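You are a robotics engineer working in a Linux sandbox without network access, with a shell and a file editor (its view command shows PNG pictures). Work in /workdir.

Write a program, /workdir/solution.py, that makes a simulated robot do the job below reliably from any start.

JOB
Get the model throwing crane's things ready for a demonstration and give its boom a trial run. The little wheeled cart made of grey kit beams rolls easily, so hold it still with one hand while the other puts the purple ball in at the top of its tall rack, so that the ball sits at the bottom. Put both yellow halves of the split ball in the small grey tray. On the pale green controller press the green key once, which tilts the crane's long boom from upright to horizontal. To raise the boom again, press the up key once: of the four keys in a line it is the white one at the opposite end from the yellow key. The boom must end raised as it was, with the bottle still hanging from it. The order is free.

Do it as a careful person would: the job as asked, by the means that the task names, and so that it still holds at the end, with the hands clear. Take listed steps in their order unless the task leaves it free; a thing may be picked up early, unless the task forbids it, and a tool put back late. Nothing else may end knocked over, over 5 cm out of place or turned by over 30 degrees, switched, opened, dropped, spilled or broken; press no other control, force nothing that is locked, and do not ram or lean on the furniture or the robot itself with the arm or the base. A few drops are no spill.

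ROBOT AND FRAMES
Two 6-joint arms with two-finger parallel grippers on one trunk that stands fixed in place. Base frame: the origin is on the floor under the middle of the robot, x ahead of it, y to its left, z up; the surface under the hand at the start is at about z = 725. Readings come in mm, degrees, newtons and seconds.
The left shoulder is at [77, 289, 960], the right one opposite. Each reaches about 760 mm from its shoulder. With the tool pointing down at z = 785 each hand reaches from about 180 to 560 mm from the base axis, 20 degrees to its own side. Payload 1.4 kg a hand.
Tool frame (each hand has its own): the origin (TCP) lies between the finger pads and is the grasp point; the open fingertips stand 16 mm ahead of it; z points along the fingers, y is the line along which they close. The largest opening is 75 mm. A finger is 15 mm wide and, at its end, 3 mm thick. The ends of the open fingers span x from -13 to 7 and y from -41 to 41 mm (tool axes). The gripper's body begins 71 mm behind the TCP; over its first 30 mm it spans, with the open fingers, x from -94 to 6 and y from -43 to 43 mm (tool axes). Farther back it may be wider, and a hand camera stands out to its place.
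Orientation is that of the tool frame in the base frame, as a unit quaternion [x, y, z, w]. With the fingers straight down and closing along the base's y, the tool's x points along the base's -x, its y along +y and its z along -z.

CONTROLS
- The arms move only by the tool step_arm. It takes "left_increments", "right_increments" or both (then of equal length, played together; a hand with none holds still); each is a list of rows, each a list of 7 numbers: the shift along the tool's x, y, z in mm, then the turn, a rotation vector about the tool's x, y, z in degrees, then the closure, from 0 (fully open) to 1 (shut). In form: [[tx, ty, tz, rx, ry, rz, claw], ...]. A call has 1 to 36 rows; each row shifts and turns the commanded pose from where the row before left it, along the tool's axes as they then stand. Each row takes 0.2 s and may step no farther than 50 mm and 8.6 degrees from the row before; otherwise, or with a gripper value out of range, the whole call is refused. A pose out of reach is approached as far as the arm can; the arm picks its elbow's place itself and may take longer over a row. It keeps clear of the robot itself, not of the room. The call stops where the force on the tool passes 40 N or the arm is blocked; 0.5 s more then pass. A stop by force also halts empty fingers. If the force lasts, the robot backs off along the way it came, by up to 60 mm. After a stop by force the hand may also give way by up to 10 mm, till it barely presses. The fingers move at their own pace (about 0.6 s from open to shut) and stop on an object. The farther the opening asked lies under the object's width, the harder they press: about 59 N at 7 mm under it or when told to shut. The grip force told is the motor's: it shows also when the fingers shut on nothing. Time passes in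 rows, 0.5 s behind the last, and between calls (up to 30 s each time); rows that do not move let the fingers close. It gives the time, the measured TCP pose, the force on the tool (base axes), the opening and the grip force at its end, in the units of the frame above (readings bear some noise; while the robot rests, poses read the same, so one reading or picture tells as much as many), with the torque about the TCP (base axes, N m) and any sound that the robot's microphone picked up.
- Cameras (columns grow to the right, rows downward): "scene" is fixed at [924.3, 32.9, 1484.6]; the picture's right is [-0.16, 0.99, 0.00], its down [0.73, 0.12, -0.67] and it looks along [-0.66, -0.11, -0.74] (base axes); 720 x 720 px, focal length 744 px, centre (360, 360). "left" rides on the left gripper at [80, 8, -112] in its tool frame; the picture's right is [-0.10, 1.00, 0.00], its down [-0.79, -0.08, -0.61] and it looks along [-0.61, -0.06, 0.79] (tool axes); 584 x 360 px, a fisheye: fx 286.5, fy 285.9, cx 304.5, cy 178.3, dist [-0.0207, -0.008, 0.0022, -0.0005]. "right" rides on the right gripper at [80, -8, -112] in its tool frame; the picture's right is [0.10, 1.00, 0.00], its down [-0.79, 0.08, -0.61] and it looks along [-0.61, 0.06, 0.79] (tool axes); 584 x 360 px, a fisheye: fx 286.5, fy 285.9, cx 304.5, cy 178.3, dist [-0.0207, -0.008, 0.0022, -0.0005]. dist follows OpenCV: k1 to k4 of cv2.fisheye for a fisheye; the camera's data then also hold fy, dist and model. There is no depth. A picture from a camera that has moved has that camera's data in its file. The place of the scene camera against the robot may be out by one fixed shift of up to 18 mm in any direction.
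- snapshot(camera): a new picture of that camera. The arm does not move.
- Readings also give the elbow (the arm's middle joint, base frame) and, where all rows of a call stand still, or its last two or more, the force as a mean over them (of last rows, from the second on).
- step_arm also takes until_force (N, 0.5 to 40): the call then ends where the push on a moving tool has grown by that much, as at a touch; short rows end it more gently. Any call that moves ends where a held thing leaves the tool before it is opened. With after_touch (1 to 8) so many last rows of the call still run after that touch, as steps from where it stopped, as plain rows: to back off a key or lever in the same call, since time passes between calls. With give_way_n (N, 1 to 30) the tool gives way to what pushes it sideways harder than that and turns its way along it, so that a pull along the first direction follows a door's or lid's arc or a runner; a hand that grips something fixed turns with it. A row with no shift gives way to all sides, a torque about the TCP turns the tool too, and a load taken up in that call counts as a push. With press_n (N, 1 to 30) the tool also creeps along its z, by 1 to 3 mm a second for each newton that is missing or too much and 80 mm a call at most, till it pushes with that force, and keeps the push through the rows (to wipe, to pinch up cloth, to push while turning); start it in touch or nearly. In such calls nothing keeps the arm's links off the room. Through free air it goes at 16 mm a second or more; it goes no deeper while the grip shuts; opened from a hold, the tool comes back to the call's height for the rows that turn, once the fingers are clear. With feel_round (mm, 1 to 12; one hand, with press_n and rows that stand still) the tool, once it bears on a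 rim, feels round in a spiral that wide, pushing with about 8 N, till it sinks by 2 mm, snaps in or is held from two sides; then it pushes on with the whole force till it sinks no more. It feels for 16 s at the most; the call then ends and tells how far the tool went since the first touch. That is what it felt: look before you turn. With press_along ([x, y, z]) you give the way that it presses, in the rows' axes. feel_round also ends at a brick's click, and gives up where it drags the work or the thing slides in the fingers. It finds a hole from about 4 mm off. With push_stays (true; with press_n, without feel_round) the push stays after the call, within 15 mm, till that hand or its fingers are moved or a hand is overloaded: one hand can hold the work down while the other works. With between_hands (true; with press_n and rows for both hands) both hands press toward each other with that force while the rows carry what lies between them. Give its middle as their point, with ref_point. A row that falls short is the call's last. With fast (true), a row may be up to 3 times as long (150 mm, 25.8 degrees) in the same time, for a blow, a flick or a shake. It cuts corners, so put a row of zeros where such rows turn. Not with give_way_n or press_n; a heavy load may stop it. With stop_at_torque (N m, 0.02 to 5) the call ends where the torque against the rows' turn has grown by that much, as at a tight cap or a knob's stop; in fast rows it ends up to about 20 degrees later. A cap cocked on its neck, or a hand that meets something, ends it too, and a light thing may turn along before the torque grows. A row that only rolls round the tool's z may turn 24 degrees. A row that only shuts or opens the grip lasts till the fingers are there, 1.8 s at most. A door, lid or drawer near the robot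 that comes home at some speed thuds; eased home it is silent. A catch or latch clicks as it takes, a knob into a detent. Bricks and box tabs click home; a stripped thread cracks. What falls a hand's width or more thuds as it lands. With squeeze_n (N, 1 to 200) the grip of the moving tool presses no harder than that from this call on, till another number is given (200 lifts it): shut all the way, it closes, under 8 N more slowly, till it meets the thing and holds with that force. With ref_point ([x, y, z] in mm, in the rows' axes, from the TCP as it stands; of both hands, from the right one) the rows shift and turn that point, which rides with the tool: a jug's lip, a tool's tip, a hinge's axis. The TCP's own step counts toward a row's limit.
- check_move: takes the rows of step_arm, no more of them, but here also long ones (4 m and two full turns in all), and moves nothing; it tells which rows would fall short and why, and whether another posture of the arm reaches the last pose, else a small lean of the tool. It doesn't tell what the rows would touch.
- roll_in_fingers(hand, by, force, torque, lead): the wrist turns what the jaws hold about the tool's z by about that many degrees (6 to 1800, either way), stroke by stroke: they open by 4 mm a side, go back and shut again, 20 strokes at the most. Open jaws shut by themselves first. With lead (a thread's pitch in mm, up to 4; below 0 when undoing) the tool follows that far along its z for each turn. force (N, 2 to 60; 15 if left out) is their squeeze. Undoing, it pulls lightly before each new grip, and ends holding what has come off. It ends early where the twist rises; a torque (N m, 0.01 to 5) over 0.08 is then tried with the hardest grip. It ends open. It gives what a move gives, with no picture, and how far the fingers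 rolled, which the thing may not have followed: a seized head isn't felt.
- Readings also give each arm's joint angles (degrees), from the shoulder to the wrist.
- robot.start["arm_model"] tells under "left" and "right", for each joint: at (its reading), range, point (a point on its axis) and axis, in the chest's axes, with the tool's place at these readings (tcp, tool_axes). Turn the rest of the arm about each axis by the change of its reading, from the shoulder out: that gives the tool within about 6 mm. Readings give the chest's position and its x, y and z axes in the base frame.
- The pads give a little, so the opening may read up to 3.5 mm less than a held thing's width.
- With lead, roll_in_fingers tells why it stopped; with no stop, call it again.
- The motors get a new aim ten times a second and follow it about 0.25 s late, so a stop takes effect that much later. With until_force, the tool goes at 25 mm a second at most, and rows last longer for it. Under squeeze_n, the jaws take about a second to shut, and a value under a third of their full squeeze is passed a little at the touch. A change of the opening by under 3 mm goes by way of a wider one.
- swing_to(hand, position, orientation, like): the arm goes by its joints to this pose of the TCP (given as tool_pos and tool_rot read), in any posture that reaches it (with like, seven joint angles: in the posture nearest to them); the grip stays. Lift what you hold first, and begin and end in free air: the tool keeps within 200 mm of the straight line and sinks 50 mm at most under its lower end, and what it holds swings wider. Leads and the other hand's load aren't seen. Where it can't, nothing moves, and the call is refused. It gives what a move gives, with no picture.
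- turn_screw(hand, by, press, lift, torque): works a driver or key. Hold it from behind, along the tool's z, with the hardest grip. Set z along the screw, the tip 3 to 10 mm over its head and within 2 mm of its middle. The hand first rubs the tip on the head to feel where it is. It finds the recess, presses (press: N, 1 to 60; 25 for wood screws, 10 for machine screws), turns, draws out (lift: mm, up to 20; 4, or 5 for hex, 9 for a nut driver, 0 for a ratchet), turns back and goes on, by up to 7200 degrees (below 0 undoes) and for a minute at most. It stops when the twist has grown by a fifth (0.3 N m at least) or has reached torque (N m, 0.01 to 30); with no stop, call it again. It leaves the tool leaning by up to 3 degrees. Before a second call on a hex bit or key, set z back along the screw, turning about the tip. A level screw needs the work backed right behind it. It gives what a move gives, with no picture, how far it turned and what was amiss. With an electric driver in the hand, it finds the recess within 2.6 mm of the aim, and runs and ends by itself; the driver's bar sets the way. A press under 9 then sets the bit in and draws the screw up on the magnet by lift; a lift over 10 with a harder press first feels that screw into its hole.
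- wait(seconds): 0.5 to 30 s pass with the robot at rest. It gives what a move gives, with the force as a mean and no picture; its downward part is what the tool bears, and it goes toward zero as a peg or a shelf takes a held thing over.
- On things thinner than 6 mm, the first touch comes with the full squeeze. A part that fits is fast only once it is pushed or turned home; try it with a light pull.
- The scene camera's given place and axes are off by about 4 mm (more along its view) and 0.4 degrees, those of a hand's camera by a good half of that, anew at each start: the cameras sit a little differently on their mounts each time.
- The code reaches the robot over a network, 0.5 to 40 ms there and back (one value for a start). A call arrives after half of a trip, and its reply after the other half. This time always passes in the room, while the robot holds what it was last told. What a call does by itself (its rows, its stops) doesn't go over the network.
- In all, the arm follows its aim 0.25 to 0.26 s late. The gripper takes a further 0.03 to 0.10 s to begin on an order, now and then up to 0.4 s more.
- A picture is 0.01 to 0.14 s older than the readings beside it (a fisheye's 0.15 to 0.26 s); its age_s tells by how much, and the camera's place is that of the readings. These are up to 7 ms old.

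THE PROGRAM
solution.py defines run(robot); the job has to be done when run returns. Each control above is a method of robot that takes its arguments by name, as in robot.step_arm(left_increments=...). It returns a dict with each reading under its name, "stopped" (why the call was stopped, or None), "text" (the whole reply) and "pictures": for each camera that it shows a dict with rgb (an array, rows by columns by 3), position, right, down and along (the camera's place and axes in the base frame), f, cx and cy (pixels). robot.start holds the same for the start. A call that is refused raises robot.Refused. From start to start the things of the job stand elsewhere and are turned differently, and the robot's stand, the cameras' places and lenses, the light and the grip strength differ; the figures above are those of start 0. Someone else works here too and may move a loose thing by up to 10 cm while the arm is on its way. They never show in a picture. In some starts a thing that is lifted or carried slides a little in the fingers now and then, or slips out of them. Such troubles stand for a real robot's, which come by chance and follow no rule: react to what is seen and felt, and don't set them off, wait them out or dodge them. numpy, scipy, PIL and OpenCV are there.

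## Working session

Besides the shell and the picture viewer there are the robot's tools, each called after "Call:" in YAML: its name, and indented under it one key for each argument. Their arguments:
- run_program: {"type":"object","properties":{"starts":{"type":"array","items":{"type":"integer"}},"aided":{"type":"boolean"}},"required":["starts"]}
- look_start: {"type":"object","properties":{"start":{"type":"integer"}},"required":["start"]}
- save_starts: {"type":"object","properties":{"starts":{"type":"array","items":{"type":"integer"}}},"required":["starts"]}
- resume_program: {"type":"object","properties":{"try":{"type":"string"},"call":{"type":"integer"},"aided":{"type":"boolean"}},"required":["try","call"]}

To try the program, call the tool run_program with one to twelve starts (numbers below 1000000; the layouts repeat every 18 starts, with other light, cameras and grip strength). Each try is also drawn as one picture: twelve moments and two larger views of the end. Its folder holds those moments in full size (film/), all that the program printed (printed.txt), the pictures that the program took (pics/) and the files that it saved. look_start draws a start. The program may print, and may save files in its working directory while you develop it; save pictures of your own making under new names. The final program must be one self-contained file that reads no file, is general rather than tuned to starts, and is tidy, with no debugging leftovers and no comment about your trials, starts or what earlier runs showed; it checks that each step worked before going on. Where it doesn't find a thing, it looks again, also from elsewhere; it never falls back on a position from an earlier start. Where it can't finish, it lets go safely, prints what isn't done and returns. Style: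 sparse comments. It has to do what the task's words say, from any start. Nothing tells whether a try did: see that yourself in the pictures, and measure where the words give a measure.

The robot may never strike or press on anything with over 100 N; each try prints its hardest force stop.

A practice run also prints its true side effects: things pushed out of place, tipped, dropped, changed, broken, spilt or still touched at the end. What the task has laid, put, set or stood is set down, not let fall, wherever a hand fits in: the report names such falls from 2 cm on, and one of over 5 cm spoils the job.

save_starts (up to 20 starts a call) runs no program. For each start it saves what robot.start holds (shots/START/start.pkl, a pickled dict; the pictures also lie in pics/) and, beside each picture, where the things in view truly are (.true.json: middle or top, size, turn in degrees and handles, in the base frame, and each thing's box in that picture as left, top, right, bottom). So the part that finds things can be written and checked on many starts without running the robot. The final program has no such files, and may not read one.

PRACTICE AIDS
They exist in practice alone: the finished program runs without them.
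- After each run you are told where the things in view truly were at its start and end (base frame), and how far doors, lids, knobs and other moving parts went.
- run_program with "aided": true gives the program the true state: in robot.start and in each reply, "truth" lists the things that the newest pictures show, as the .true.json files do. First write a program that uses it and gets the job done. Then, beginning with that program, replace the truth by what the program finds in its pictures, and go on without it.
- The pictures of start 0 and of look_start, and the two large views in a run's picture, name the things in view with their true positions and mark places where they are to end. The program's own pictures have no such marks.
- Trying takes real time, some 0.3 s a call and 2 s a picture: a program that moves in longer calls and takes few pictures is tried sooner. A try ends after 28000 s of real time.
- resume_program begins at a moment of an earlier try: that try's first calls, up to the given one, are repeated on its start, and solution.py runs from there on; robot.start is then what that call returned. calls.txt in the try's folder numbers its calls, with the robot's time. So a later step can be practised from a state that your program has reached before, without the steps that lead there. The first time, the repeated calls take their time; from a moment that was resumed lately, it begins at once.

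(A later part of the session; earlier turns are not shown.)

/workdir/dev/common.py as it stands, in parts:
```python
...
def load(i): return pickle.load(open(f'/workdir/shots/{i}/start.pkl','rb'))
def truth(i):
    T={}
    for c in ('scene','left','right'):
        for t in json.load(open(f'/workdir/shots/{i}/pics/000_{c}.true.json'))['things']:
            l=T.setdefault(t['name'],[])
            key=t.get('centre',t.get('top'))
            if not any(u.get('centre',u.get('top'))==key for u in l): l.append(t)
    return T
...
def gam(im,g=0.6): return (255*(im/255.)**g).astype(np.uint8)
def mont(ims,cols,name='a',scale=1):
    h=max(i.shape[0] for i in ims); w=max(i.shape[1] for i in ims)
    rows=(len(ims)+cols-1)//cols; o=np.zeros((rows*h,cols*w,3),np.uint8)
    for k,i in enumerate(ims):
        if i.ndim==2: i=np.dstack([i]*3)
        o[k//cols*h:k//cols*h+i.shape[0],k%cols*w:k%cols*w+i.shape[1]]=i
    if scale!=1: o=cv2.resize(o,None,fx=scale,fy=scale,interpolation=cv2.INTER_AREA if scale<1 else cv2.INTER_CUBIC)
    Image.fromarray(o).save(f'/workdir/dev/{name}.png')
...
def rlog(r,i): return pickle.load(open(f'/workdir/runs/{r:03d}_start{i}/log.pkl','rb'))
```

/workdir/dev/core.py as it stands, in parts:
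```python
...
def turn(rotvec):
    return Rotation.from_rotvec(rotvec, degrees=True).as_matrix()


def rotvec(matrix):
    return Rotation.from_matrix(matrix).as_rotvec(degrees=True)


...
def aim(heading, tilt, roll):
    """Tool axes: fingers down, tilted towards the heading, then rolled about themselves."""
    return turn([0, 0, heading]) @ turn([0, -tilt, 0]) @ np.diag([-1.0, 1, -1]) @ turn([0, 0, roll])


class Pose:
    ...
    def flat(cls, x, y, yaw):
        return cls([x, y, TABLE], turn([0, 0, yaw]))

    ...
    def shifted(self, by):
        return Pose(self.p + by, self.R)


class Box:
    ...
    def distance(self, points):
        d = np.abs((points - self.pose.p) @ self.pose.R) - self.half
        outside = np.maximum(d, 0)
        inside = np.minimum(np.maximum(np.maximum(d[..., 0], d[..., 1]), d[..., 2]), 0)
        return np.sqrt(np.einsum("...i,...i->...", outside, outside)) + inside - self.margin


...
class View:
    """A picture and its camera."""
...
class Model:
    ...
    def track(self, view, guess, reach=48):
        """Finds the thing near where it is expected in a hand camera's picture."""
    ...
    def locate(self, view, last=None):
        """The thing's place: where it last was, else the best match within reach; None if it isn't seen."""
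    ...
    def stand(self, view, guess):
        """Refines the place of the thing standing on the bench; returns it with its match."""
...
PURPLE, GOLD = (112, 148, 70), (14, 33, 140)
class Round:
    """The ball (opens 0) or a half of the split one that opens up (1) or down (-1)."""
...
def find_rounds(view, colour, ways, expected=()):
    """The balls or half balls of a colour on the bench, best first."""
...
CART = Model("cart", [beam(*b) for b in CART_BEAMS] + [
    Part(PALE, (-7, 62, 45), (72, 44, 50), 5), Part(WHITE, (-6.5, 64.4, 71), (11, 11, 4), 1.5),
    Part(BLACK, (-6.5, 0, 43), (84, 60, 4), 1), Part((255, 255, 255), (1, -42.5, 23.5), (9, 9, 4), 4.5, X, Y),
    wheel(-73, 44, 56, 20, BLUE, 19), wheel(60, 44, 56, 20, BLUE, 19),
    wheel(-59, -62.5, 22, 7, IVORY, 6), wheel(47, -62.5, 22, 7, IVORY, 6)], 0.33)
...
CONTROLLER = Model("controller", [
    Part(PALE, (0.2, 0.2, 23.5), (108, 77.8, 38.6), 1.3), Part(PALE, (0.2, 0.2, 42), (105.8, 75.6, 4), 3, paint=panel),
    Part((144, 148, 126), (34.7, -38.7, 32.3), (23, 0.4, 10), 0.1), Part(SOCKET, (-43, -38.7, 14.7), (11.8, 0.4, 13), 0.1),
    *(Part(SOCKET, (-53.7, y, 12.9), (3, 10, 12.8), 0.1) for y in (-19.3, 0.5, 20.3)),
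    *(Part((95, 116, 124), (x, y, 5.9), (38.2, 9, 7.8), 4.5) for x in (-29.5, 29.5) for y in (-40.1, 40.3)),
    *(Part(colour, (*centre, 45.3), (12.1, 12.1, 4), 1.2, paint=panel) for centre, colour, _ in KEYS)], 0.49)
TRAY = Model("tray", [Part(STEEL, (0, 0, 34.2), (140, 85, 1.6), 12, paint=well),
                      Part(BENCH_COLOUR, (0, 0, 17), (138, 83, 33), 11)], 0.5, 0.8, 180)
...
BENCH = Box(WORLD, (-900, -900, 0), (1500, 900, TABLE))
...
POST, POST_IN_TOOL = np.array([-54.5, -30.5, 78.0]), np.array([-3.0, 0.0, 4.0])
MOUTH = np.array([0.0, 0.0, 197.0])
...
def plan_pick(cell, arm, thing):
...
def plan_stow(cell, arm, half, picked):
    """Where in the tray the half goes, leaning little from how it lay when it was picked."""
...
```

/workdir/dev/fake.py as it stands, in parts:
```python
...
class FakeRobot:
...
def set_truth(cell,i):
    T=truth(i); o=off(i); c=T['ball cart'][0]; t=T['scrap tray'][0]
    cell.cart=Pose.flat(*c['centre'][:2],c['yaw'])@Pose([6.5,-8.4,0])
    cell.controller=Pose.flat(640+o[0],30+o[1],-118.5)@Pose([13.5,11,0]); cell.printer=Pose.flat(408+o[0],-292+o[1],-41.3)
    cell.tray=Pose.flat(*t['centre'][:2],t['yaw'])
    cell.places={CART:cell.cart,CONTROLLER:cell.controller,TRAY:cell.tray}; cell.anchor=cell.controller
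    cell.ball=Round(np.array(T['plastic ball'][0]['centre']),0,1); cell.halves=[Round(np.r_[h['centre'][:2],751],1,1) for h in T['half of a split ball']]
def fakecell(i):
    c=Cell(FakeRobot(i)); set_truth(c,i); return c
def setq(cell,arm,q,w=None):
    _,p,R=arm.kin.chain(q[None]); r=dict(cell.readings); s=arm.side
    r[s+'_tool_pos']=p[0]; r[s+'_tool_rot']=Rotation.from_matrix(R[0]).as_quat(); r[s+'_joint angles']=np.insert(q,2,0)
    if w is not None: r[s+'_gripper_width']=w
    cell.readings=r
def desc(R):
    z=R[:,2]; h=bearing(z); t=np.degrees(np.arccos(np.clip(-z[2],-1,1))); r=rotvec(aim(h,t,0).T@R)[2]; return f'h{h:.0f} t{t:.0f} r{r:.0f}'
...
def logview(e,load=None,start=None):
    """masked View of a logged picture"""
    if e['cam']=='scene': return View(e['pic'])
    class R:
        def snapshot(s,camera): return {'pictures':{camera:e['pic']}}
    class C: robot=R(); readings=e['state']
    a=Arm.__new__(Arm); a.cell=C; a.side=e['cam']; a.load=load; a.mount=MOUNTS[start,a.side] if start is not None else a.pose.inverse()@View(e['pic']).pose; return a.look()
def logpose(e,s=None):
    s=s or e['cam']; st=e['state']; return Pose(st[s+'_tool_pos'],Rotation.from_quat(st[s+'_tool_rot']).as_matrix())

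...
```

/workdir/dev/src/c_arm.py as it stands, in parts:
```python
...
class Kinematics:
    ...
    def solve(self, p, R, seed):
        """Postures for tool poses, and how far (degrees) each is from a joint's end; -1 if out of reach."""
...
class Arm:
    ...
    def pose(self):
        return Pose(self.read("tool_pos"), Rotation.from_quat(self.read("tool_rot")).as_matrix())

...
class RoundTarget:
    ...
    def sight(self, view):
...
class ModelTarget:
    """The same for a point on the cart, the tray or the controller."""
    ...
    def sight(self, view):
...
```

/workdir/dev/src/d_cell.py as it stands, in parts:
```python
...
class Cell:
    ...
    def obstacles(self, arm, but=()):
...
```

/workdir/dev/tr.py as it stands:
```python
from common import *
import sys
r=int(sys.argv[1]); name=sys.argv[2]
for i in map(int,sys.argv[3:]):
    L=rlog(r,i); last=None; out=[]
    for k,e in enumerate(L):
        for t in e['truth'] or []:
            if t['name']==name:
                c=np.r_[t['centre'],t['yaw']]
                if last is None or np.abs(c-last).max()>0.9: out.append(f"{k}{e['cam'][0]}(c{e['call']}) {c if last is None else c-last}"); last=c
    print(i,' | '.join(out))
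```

Call:
save_starts:
  starts: [78,79,80,81,82,83,84,85,86,87,88,89,90,91,92,93,94,95,96,97]

```text
shots/78: start.pkl, pics/000_scene.true.json, pics/000_right.true.json, pics/000_left.true.json
shots/79: start.pkl, pics/000_scene.true.json, pics/000_right.true.json, pics/000_left.true.json
shots/80: start.pkl, pics/000_scene.true.json, pics/000_right.true.json, pics/000_left.true.json
shots/81: start.pkl, pics/000_scene.true.json, pics/000_right.true.json, pics/000_left.true.json
shots/82: start.pkl, pics/000_scene.true.json, pics/000_right.true.json, pics/000_left.true.json
shots/83: start.pkl, pics/000_scene.true.json, pics/000_right.true.json, pics/000_left.true.json
shots/84: start.pkl, pics/000_scene.true.json, pics/000_right.true.json, pics/000_left.true.json
shots/85: start.pkl, pics/000_scene.true.json, pics/000_right.true.json, pics/000_left.true.json
shots/86: start.pkl, pics/000_scene.true.json, pics/000_right.true.json, pics/000_left.true.json
shots/87: start.pkl, pics/000_scene.true.json, pics/000_right.true.json, pics/000_left.true.json
shots/88: start.pkl, pics/000_scene.true.json, pics/000_right.true.json, pics/000_left.true.json
shots/89: start.pkl, pics/000_scene.true.json, pics/000_right.true.json, pics/000_left.true.json
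shots/90: start.pkl, pics/000_scene.true.json, pics/000_right.true.json, pics/000_left.true.json
shots/91: start.pkl, pics/000_scene.true.json, pics/000_right.true.json, pics/000_left.true.json
shots/92: start.pkl, pics/000_scene.true.json, pics/000_right.true.json, pics/000_left.true.json
shots/93: start.pkl, pics/000_scene.true.json, pics/000_right.true.json, pics/000_left.true.json
shots/94: start.pkl, pics/000_scene.true.json, pics/000_right.true.json, pics/000_left.true.json
shots/95: start.pkl, pics/000_scene.true.json, pics/000_right.true.json, pics/000_left.true.json
shots/96: start.pkl, pics/000_scene.true.json, pics/000_right.true.json, pics/000_left.true.json
shots/97: start.pkl, pics/000_scene.true.json, pics/000_right.true.json, pics/000_left.true.json
```

Call:
save_starts:
  starts: [98,99,100,101,102,103,104,105,106,107,108,109,110,111,112,113,114,115,116,117]

```text
shots/98: start.pkl, pics/000_scene.true.json, pics/000_right.true.json, pics/000_left.true.json
shots/99: start.pkl, pics/000_scene.true.json, pics/000_right.true.json, pics/000_left.true.json
shots/100: start.pkl, pics/000_scene.true.json, pics/000_right.true.json, pics/000_left.true.json
shots/101: start.pkl, pics/000_scene.true.json, pics/000_right.true.json, pics/000_left.true.json
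shots/102: start.pkl, pics/000_scene.true.json, pics/000_right.true.json, pics/000_left.true.json
shots/103: start.pkl, pics/000_scene.true.json, pics/000_right.true.json, pics/000_left.true.json
shots/104: start.pkl, pics/000_scene.true.json, pics/000_right.true.json, pics/000_left.true.json
shots/105: start.pkl, pics/000_scene.true.json, pics/000_right.true.json, pics/000_left.true.json
shots/106: start.pkl, pics/000_scene.true.json, pics/000_right.true.json, pics/000_left.true.json
shots/107: start.pkl, pics/000_scene.true.json, pics/000_right.true.json, pics/000_left.true.json
shots/108: start.pkl, pics/000_scene.true.json, pics/000_right.true.json, pics/000_left.true.json
shots/109: start.pkl, pics/000_scene.true.json, pics/000_right.true.json, pics/000_left.true.json
shots/110: start.pkl, pics/000_scene.true.json, pics/000_right.true.json, pics/000_left.true.json
shots/111: start.pkl, pics/000_scene.true.json, pics/000_right.true.json, pics/000_left.true.json
shots/112: start.pkl, pics/000_scene.true.json, pics/000_right.true.json, pics/000_left.true.json
shots/113: start.pkl, pics/000_scene.true.json, pics/000_right.true.json, pics/000_left.true.json
shots/114: start.pkl, pics/000_scene.true.json, pics/000_right.true.json, pics/000_left.true.json
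shots/115: start.pkl, pics/000_scene.true.json, pics/000_right.true.json, pics/000_left.true.json
shots/116: start.pkl, pics/000_scene.true.json, pics/000_right.true.json, pics/000_left.true.json
shots/117: start.pkl, pics/000_scene.true.json, pics/000_right.true.json, pics/000_left.true.json
```

```bash
cd /workdir/dev; cat t30.py; cat > t43.py <<'E'
from fake import *
import sys,copy
def bare(v):
    w=copy.copy(v); w.layers={}; w.free=v.free.copy(); return w
out={}
for i in eval(sys.argv[1]):
    s=load(i); T=truth(i); v=View(s['pictures']['scene']); c=type('C',(),{})(); set_truth(c,i)
    row={}; 
    pc,mc=CONTROLLER.stand(v,c.controller)
    if mc<.5:
        p=CONTROLLER.locate(v,c.controller)
        if p: pc,mc=CONTROLLER.stand(v,p)
    d=pc.p-c.controller.p
    ms=[mc]+[m.stand(v,p.shifted(d))[1] for m,p in ((CART,c.cart),(TRAY,c.tray))]
    b=find_rounds(v,PURPLE,[0]); h=find_rounds(v,GOLD,[1,-1])
    f=lambda r,ts:(round(float(r.support),2),r.opens,int(min(np.linalg.norm((r.centre-d-t.centre)[:2]) for t in ts)))
    bb=[f(r,[c.ball]) for r in b]; hh=[f(r,c.halves) for r in h]
    bad=ms[0]<.58 or ms[1]<.42 or ms[2]<.55 or len(bb)!=1 or bb[0][0]<.7 or len(hh)!=2 or min(x[0] for x in hh)<.65
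    print(i,'!!' if bad else '',v.pose.p,d[:2],np.round(ms,2).tolist(),bb,hh,flush=True)
E
(python t43.py "range(0,118,2)" > o1.txt &  python t43.py "range(1,118,2)" > o2.txt; wait); cat o1.txt o2.txt | sort -n | grep '!!'
```

```text
from fake import *
import multiprocessing as mp, sys, time; cv2.setNumThreads(0)
def job(i):
    T=truth(i); v=View(load(i)['pictures']['scene']); o=np.r_[np.array(truth(i%18)['level key'][0]['centre'][:2])-[640,30],0]; T=truth(i%18); c=T['ball cart'][0]; t=T['scrap tray'][0]
    true={CART:Pose.flat(*c['centre'][:2],c['yaw'])@Pose([6.5,-8.4,0]),CONTROLLER:Pose.flat(640+o[0],30+o[1],-118.5)@Pose([13.5,11,0]),TRAY:Pose.flat(*t['centre'][:2],t['yaw'])}
    s=f'{i:2d}'; t0=time.time(); E=[]
    for m,p in true.items():
        q=m.locate(v)
        if q is None: s+=f' {m.name[:4]} NONE({m.search(v,p.p[:2])[1]:.2f})'; continue
        e=(q.p-p.p)[:2]; a=wrap(q.yaw-p.yaw,m.period); E.append(e); s+=f' {m.name[:4]} {m.stand(v,q)[1]:.2f} {e.round().astype(int)} {a:.0f}'+('BAD' if np.linalg.norm(e)>40 or abs(a)>6 else '')
    e=np.median(E,0) if E else 0
    for col,ways,name in ((GOLD,[1,-1],'half of a split ball'),(PURPLE,[0],'plastic ball')):
        R=find_rounds(v,col,ways); s+=' |'+('' if len(R)==len(T[name]) else ' COUNT')
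        for r in R: s+=f" {min(np.linalg.norm(r.centre[:2]-e-h['centre'][:2]) for h in T[name]):.0f}/{r.support:.2f}"+('DOWN' if r.opens<0 else '')
    return s+f' {time.time()-t0:.0f}s'
if __name__=='__main__':
    with mp.Pool(2) as p:
        for s in p.imap(job,eval(sys.argv[1])): print(s,flush=True)
3 !! [1057.8   76.1 1275.9] [-4.3  4.7] [0.74, 0.52, 0.68] [(1.07, 0, 1)] [(0.96, 1, 2), (0.63, 1, 1)]
25 !! [ 803.3 -409.7 1487. ] [ 7.4 16.8] [0.7, 0.42, 0.65] [(1.08, 0, 0)] [(0.96, 1, 1), (0.86, 1, 2)]
31 !! [1019.8  499.8 1675.5] [ -1.6 -13. ] [0.72, 0.64, 0.43] [(0.37, 0, 3)] [(0.66, 1, 1)]
54 !! [1049.   687.  1465.7] [  2.4 -23.2] [0.7, 0.59, 0.41] [(1.02, 0, 3)] [(0.92, 1, 0), (0.88, 1, 3)]
58 !! [ 844.6 -342.5 1473.2] [-9.1  3.8] [0.71, 0.51, 0.42] [(1.06, 0, 1)] [(0.95, 1, 1), (0.94, 1, 0)]
64 !! [ 982.6  882.4 1948.7] [ 1.9 -2.3] [0.67, 0.63, 0.69] [(1.0, 0, 2)] [(0.86, 1, 1), (0.54, 1, 2)]
97 !! [ 785.3  220.6 1514.7] [-2.2  7.2] [0.51, 0.48, 0.74] [(1.03, 0, 1)] [(0.99, 1, 0), (0.93, 1, 1)]
103 !! [ 734.6 -484.8 1429.5] [ 9.8 10. ] [0.68, 0.36, 0.68] [(1.06, 0, 2)] [(0.93, 1, 2), (0.89, 1, 0)]
114 !! [1036.9  253.4 1283.9] [-16.4   4.9] [0.7, 0.5, 0.06] [(1.06, 0, 4)] [(0.92, 1, 0), (0.89, 1, 3)]
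```

```bash
cd /workdir/dev; cat o1.txt o2.txt | wc -l; python - <<'E'
from fake import *
ims=[]
for i in (54,58,64,97,103,114):
    im=gam(load(i)['pictures']['scene']['rgb'],.8).copy(); cv2.putText(im,str(i),(10,40),0,1.2,(255,0,0),2); ims.append(im)
mont(ims,3,scale=.72)
E
```

```text
118
```

View /workdir/dev/a.png

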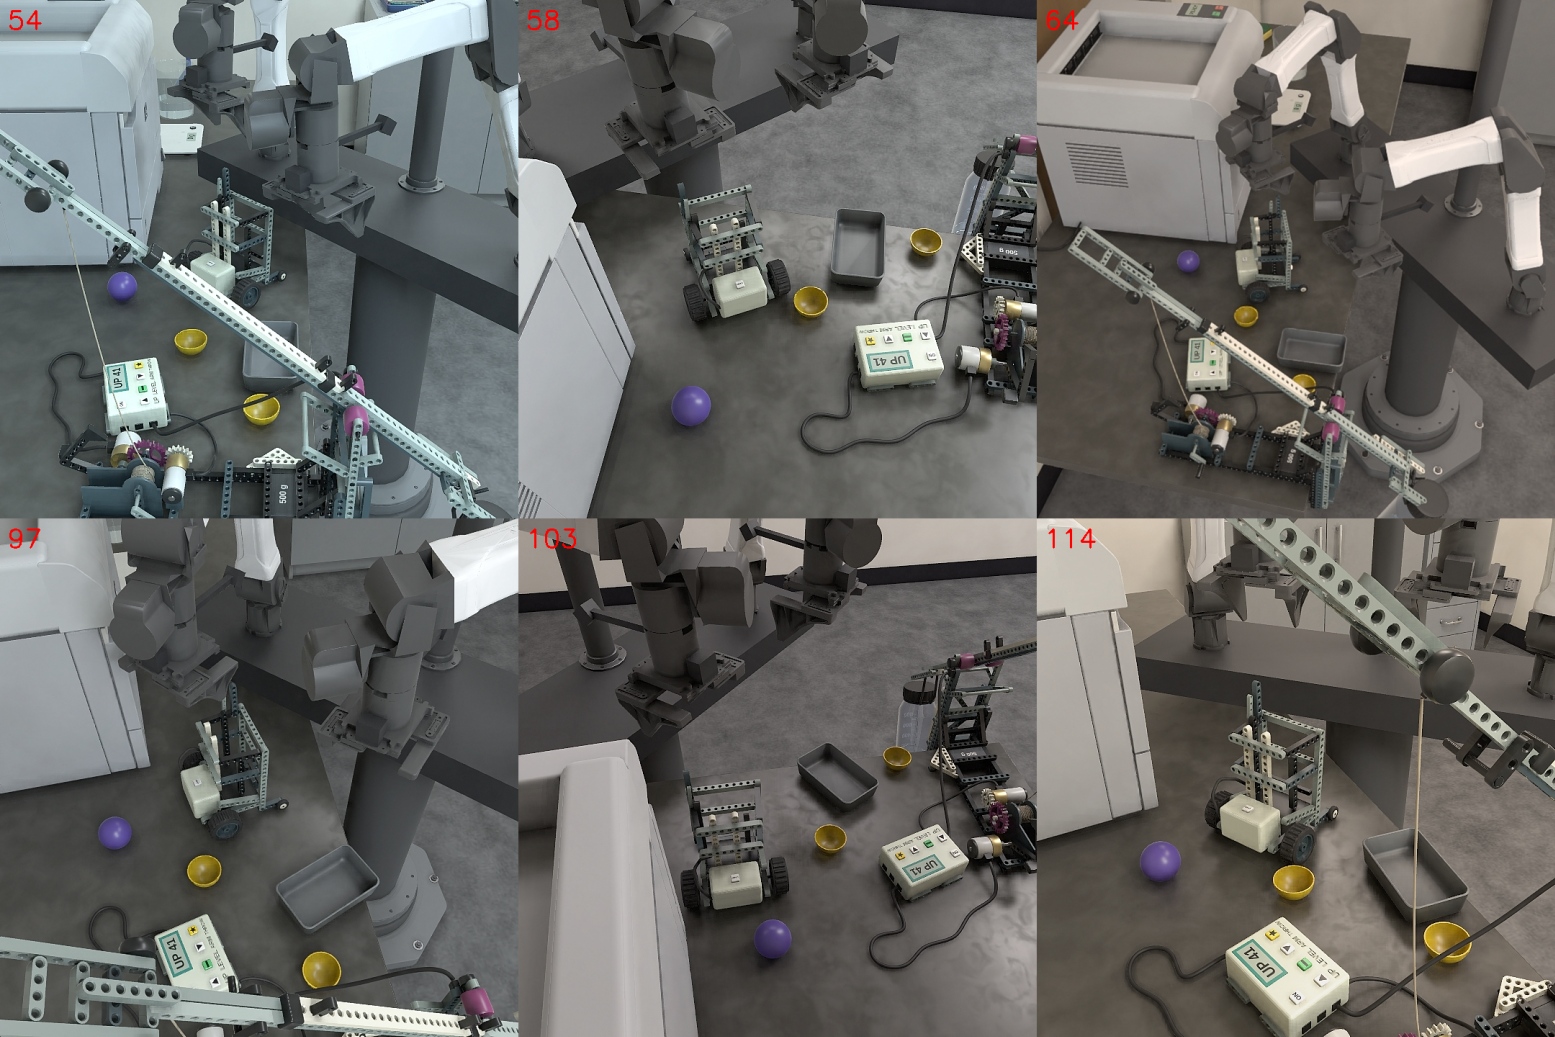

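```bash
cd /workdir/dev; python t30.py "range(54,118)" > o3.txt; grep -c . o3.txt; grep "NONE\|BAD\|COUNT\|DOWN" o3.txt; egrep "^(54|58|64|97|103|114) " o3.txt
```

```text
Still running in the background as job /tmp/bash_jobs.1000/cc85cf0966ad (pid 7410).
```

```bash
cat /tmp/bash_jobs.1000/cc85cf0966ad/stdout; cd /workdir/dev; awk '{print $NF}' o3.txt | tr -d s | sort -n | tail -5 | tr '\n' ' '
```

```text
64
54 cart 0.59 [  1 -24] 0 cont 0.70 [  2 -23] -1 tray NONE(0.40) | 1/0.92 4/0.88 | 3/1.02 66s
54 cart 0.59 [  1 -24] 0 cont 0.70 [  2 -23] -1 tray NONE(0.40) | 1/0.92 4/0.88 | 3/1.02 66s
58 cart 0.52 [-9  6] -1 cont 0.71 [-9  4] -1 tray 0.59 [-9  8] 0 | 2/0.95 2/0.94 | 2/1.06 18s
64 cart 0.63 [ 1 -3] 0 cont 0.67 [ 2 -2] -0 tray 0.68 [0 1] -0 | 1/0.86 1/0.54 | 2/1.00 23s
97 cart 0.48 [-1  6] 1 cont 0.64 [-2  8] -0 tray 0.74 [-3  8] 0 | 0/0.99 1/0.93 | 1/1.03 39s
103 cart 0.37 [10 13] -1 cont 0.68 [10 10] -1 tray 0.68 [11 13] -0 | 3/0.93 2/0.89 | 2/1.06 73s
114 cart 0.50 [-22   2] 1 cont 0.70 [-16   5] -1 tray 0.60 [-22   8] -0 | 5/0.92 6/0.89 | 6/1.06 28s
43 43 44 66 73 
```

```bash
cd /workdir/dev; cat > t44.py <<'E'
from fake import *
import multiprocessing as mp; cv2.setNumThreads(0)
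# reference poses of the cart in the first drop / hold pictures
def job(a):
    r,i=a; L=rlog(r,i); out=[]; prev=None
    for k,e in enumerate(L):
        if e['tag']!='load_' or e['cam']=='scene': prev=None; continue
        w=e['state'][e['cam']+'_gripper_width']
        first=(e['cam'],round(w/8))!=prev; prev=(e['cam'],round(w/8))
        if not first or not (e['cam']=='right' and 45<w<56 or e['cam']=='left' and 35<w<42): continue
        t=[t for t in e['truth'] if t['name']=='ball cart']
        if not t: continue
        t=t[0]; g=Pose.flat(*t['centre'][:2],t['yaw'])@Pose([6.5,-8.4,0])
        v=logview(e,Round(np.zeros(3),0,1) if e['cam']=='right' else None,i); rng=np.random.default_rng(0); best=CART.track(v,g)
        for n in range(14):
            if best[1]>.45: break
            S=turn(rng.normal(0,3,3)); c=logpose(e).p
            best=max(best,CART.track(v,Pose(c+S@(g.p-c)+rng.normal(0,6,3),S@g.R)),key=lambda f:f[1])
        P=POST if e['cam']=='left' else MOUTH
        print(r,i,k,e['cam'],n,round(best[1],2),best[0](P)-g(P),rotvec(best[0].R@g.R.T),desc(logpose(e).R),flush=True)
        v.layers={}; out.append((r,i,k,e['cam'],v,best[0],best[1],logpose(e),g))
    return out
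with mp.Pool(2) as p: R=sum(p.map(job,[(21,i) for i in (25,2,12,28,47,22,26)]+[(18,i) for i in (1,12,16,2,5,9)]),[])
pickle.dump(R,open('cartrefs.pkl','wb'))
E
time python t44.py | sort -k4,4
```

```text
18 1 20 left 0 0.55 [-1.1 -8.2  6.4] [-1.  -1.  -0.1] h-105 t54 r-1
18 12 22 left 0 0.49 [  5.4   2.9 -12.8] [1.5 4.  0.2] h-86 t65 r-0
18 16 19 left 0 0.52 [-2.2 -4.5  3.7] [-0.6  0.6 -0.2] h-105 t54 r0
18 2 19 left 0 0.54 [ 1.  -0.8  0. ] [-0.4  1.2 -1.7] h-105 t55 r-0
18 5 20 left 0 0.55 [-3.3 -0.6  2. ] [1.7 3.7 1.9] h-116 t54 r0
18 9 20 left 0 0.6 [ 0.1 -4.2  4.4] [-0.2 -1.9  0. ] h-85 t65 r-0
21 12 27 left 0 0.5 [  4.8   3.3 -13.2] [1.5 4.2 0.3] h-85 t65 r1
21 2 19 left 0 0.52 [ 0.9 -0.7 -0.1] [-0.3  1.1 -1.6] h-105 t55 r0
21 22 19 left 0 0.53 [-1.9 -0.  10.9] [-3.3  3.1 -0.5] h-105 t55 r0
21 25 24 left 0 0.52 [ -1.7 -14.4   9.1] [-4.2 -3.1 -2.4] h-122 t54 r0
21 25 31 left 0 0.55 [ -2.3 -15.1  11.2] [-4.4 -3.2 -2.3] h-118 t55 r0
21 25 37 left 3 0.53 [ -2.8 -14.1  12.8] [-4.5 -3.6 -2.1] h-113 t55 r-0
21 26 19 left 0 0.55 [-0.3 -5.3  1.2] [-0.1 -1.3 -1. ] h-104 t54 r-0
21 28 20 left 0 0.49 [-2.6  2.8  1.8] [0.4 3.  0.6] h-114 t54 r-0
21 47 19 left 0 0.56 [ 2.8 -0.7 -2.2] [ 0.3  0.1 -1.7] h-104 t54 r-0
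18 1 23 right 0 0.63 [ 3.4 -2.7  0.4] [-0.4  3.2 -1.7] h23 t8 r-44
18 12 26 right 0 0.7 [-0.3  1.3  1.5] [0.6 2.7 0.5] h-4 t15 r-14
18 16 22 right 0 0.67 [ 2.8 -0.7  2.7] [-0.6  3.1 -0.2] h25 t8 r-4
18 2 22 right 0 0.68 [ 7.3 -2.1  1.3] [-1.5  2.8  1.4] h23 t16 r-16
18 5 23 right 0 0.63 [ 2.8 -4.4  0.4] [-1.6  2.3  0.1] h-2 t8 r-15
18 9 23 right 0 0.66 [2.9 4.8 3. ] [ 0.4  3.5 -1.7] h46 t8 r0
21 12 31 right 0 0.7 [0.5 1.4 1.3] [0.7 2.8 0.6] h-5 t16 r-15
21 2 22 right 0 0.68 [ 4.5 -1.   0.7] [-2.   1.6  1.9] h21 t16 r-17
21 22 22 right 0 0.65 [ 2.3 -1.7  1.2] [-2.9  1.2 -1. ] h28 t8 r-2
21 25 27 right 0 0.65 [6.5 2.  1. ] [3.2 5.5 1.7] h10 t8 r-44
21 25 34 right 0 0.59 [8.1 4.1 0.6] [2.9 5.2 2. ] h36 t16 r-31
21 25 40 right 0 0.65 [7.4 3.5 0.8] [2.7 5.7 2. ] h21 t9 r-43
21 26 22 right 0 0.67 [1.1 2.6 2.9] [ 1.9  4.5 -1.6] h33 t8 r4
21 28 23 right 0 0.64 [3.1 7.3 2.3] [ 2.1  0.6 -1. ] h23 t8 r-1
21 47 22 right 0 0.67 [ 2.1 -4.  -1.7] [-1.6  4.6  2.9] h20 t16 r-16
real	0m34.087s
user	0m58.687s
sys	0m5.891s
```

```bash
cd /workdir/dev; cat > t45.py <<'E'
from fake import *
import multiprocessing as mp,io,contextlib,time,sys; cv2.setNumThreads(0)
R=pickle.load(open('cartrefs.pkl','rb'))
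def job(n):
    r,i,k,cam,v,ref,m,tool,g=R[n]; rng=np.random.default_rng(n); P=POST if cam=='left' else MOUTH; res=[]; t0=time.time()
    for j in range(8):
        S=turn(rng.normal(0,3.6,3)); c=tool.p; guess=Pose(c+S@(ref.p-c)+rng.normal(0,9,3),S@ref.R)
        t=ModelTarget(CART,guess,P)
        try:
            with contextlib.redirect_stdout(io.StringIO()): t.sight(v)
            res.append('.' if np.linalg.norm(t.pose(P)-ref(P))<3 else 'W')
        except Trouble: res.append('x')
    v.layers={}
    return cam,''.join(res),time.time()-t0
with mp.Pool(2) as p: O=p.map(job,range(len(R)),1)
for cam in ('left','right'):
    s=' '.join(o[1] for o in O if o[0]==cam); print(cam,s,s.count('x'),s.count('W'),round(np.mean([o[2] for o in O if o[0]==cam])/8,1))
E
time python t45.py
```

```text
left .......W .......x ........ .W...... .....x.. .....W.. ........ ........ ........ ........ ....x..x ........ ........ x.....x. ........ 6 3 3.2
right ........ ........ ........ ........ ........ ........ ........ ........ ........ ........ ........ .....W.. ........ ........ ........ 0 1 2.3
real	5m29.647s
user	10m43.112s
sys	0m1.298s
```

```bash
cd /workdir; for m in tray controller cart; do echo $m $(grep -h "sight $m" runs/0{18,21}_*/out.txt | awk '{print $3}' | sort -n | head -14 | tr '\n' ' '); done; cat dev/t1.py
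```

```text
tray 0.42 0.47 0.55 0.6 0.63 0.63 0.64 0.65 0.65 0.65 0.65 0.66 0.66 0.66
controller 0.34 0.42 0.42 0.43 0.43 0.44 0.44 0.44 0.45 0.45 0.45 0.46 0.46 0.46
cart 0.22 0.23 0.24 0.44 0.45 0.46 0.47 0.47 0.47 0.47 0.47 0.48 0.49 0.49
from fake import *
import sys
def why(arm,P):
    lack,obs,q=arm.why; k=np.unravel_index(np.argmax(lack),lack.shape)
    return f'{desc(P.goal.R)} e{q[:,2].min():.0f} c{P.cost:.1f}'+(f' [{"AG"[k[0]]}{obs[k[1]].pose.p.astype(int)} {lack[k]:.1f}]' if lack[k]>.35 else '')
if __name__=='__main__':
  for i in map(int,sys.argv[1:]):
    c=fakecell(i); L,R=c.left,c.right; o=[]
    if i==0: p=c.controller.inverse()@c.printer; print(p.p,p.yaw)
    for b,park in((R,(230,-230,1015)),(L,(230,230,1015))):
        q,_=b.kin.solve(np.array([park],float),aim(0,0,0)[None],b.joints); setq(c,b,q[0])
    for h in list(c.halves):
        for a in (L,R):
            if a is R and h.centre[1]>60: continue
            P=plan_pick(c,a,h); s=why(a,P)
            if P.cost<100: Q=plan_stow(c,a,h,P.goal); s+=' > '+why(a,Q)
            o.append('h'+a.side[0]+' '+s)
        c.halves.remove(h); c.stowed.append(c.tray.inverse()(Q.goal(h.in_tool)))
    o+=['\n   G '+why(L,plan_press(c,L,GREEN_KEY)),'U '+why(L,plan_press(c,L,UP_KEY)),'b '+why(R,plan_pick(c,R,c.ball))]
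    H=plan_hold(c,L); o.append('H '+why(L,H)); setq(c,L,L.why[2][1],10); R.load=c.ball; c.ball=None; o.append('D '+why(R,plan_drop(c,R)))
    print(i,' | '.join(o),flush=True)
```

```bash
cd /workdir/dev; cat > t46.py <<'E'
from fake import *
from t1 import why
import multiprocessing as mp,sys; cv2.setNumThreads(0)
def job(i):
    c=fakecell(i); L,R=c.left,c.right; o=[]
    for b,park in((R,(230,-230,1015)),(L,(230,230,1015))):
        q,_=b.kin.solve(np.array([park],float),aim(0,18,0)[None],b.joints); setq(c,b,q[0])
    def free(t):
        return min(b.distance(t.centre+[0,0,-5]) for b in c.obstacles(L,but=[t,BENCH,'arm']))-26
    halves=c.halves; 
    for t in halves+[c.ball]:
        if t is c.ball: c.halves=[]
        p0=t.centre.copy(); s=f'{t.name[0]}({p0[0]:.0f},{p0[1]:.0f})'
        for a in range(0,360,45):
            t.centre=p0+turn([0,0,a])@[90,0,0]; f=free(t)
            if f<10: s+=' -'; continue
            if t is c.ball:
                P=plan_pick(c,R,t); s+=f' {P.cost:.0f}'+(f'/L{plan_pick(c,L,t).cost:.0f}f{f:.0f}' if P.cost>15 else '')
            else:
                cs=[]
                for arm in (L,R):
                    P=plan_pick(c,arm,t); cs.append((P.cost,plan_stow(c,arm,t,P.goal).cost if P.cost<40 else 0))
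                b=min(cs,key=sum); s+=f' {max(b):.0f}'+(f'{np.array(cs).astype(int).tolist()}f{f:.0f}'.replace(' ','') if max(b)>15 else '')
        t.centre=p0; o.append(s)
    return f'{i} '+' | '.join(o)
with mp.Pool(2) as p:
    for s in p.imap(job,eval(sys.argv[1])): print(s,flush=True)
E
time python t46.py "range(18)"
```

```text
0 h(525,155) - - - 2 - - - 2 | h(502,-35) - - - - - 4 2 2 | b(499,-235) 1 0 0 - - - - 5
1 h(550,150) - - - 2 - - - 5 | h(551,-88) - - - - - - 5 4 | b(589,-303) 3 2 1 5 8 - 45/L1143f14 24/L1129f76
2 h(542,152) - - - 2 2 - - 2 | h(537,-71) - - - - - - - 2 | b(590,-250) 2 1 1 - 9 8 3 3
3 h(490,193) - - - 1 1 - 1 1 | h(503,-88) 1 - 1 - - - 1 1 | b(513,-254) 1 1 0 11 - - - 14
4 h(518,191) - - - 2 - - - - | h(502,-35) - - - - - - - 5 | b(544,-268) 4 1 0 7 9 - - 40/L1191f68
5 h(541,159) - - - 2 - - 2 - | h(477,-16) - 2 - - - - - 2 | b(524,-240) 1 1 0 - 37/L238f12 - 24/L1175f14 7
6 h(534,231) - - - 1 - - 1 - | h(502,35) - - 1 - - - - 2 | b(532,-138) 4 3 4 - - 30/L56f21 15/L1057f43 10
7 h(515,120) - - - 2 - - 2 - | h(488,-107) - - 2 2 - - 2 2 | b(519,-266) 1 0 0 10 5 11 7 2
8 h(508,175) - - - 1 - - - 2 | h(498,-34) - - - - - - - 5 | b(524,-243) 2 1 1 - 57/L247f17 - 30/L1214f12 8
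9 h(491,158) - - - 2 - - - 2 | h(502,-35) - - - - - - 4 3 | b(494,-234) 1 0 0 - 42/L203f20 - - 4
10 h(506,163) - - - 2 - - - 2 | h(511,-62) - - - - - - - 4 | b(543,-283) 7 2 1 - - - - 55/L1151f56
11 h(520,147) - - - 2 2 - - 2 | h(537,-71) - - - - - - - 2 | b(608,-310) 9 2 2 1 10 - 52/L1133f21 42/L1127f83
12 h(511,254) - - - 2 - - - 2 | h(502,35) - - - - - - 3 2 | b(496,-134) 2 1 3 - - - 23/L252f23 4
13 h(504,199) - - - 2 2 - - 2 | h(502,-35) - - - - 2 - - 2 | b(530,-233) 2 1 - - - - 19/L1212f23 8
14 h(495,115) - - - 2 - - - - | h(467,-71) - - - - - - - 2 | b(525,-288) 1 0 0 1 6 - 22/L1170f30 6
15 h(498,123) - - - 2 1 - - 2 | h(502,-106) - - - - 2 - 1 1 | b(518,-301) 0 0 0 - - - 7 1
16 h(532,178) - - - 2 - - - - | h(502,-35) - - - - - - - 2 | b(547,-298) 16/L1069f113 1 1 5 - - - 67/L1118f48
17 h(503,182) - - - 2 2 - - 2 | h(502,-35) - - - - - - - 2 | b(586,-237) 4 1 1 0 3 4 26/L1146f58 22/L1067f119
real	3m38.013s
user	6m36.997s
sys	0m10.701s
```

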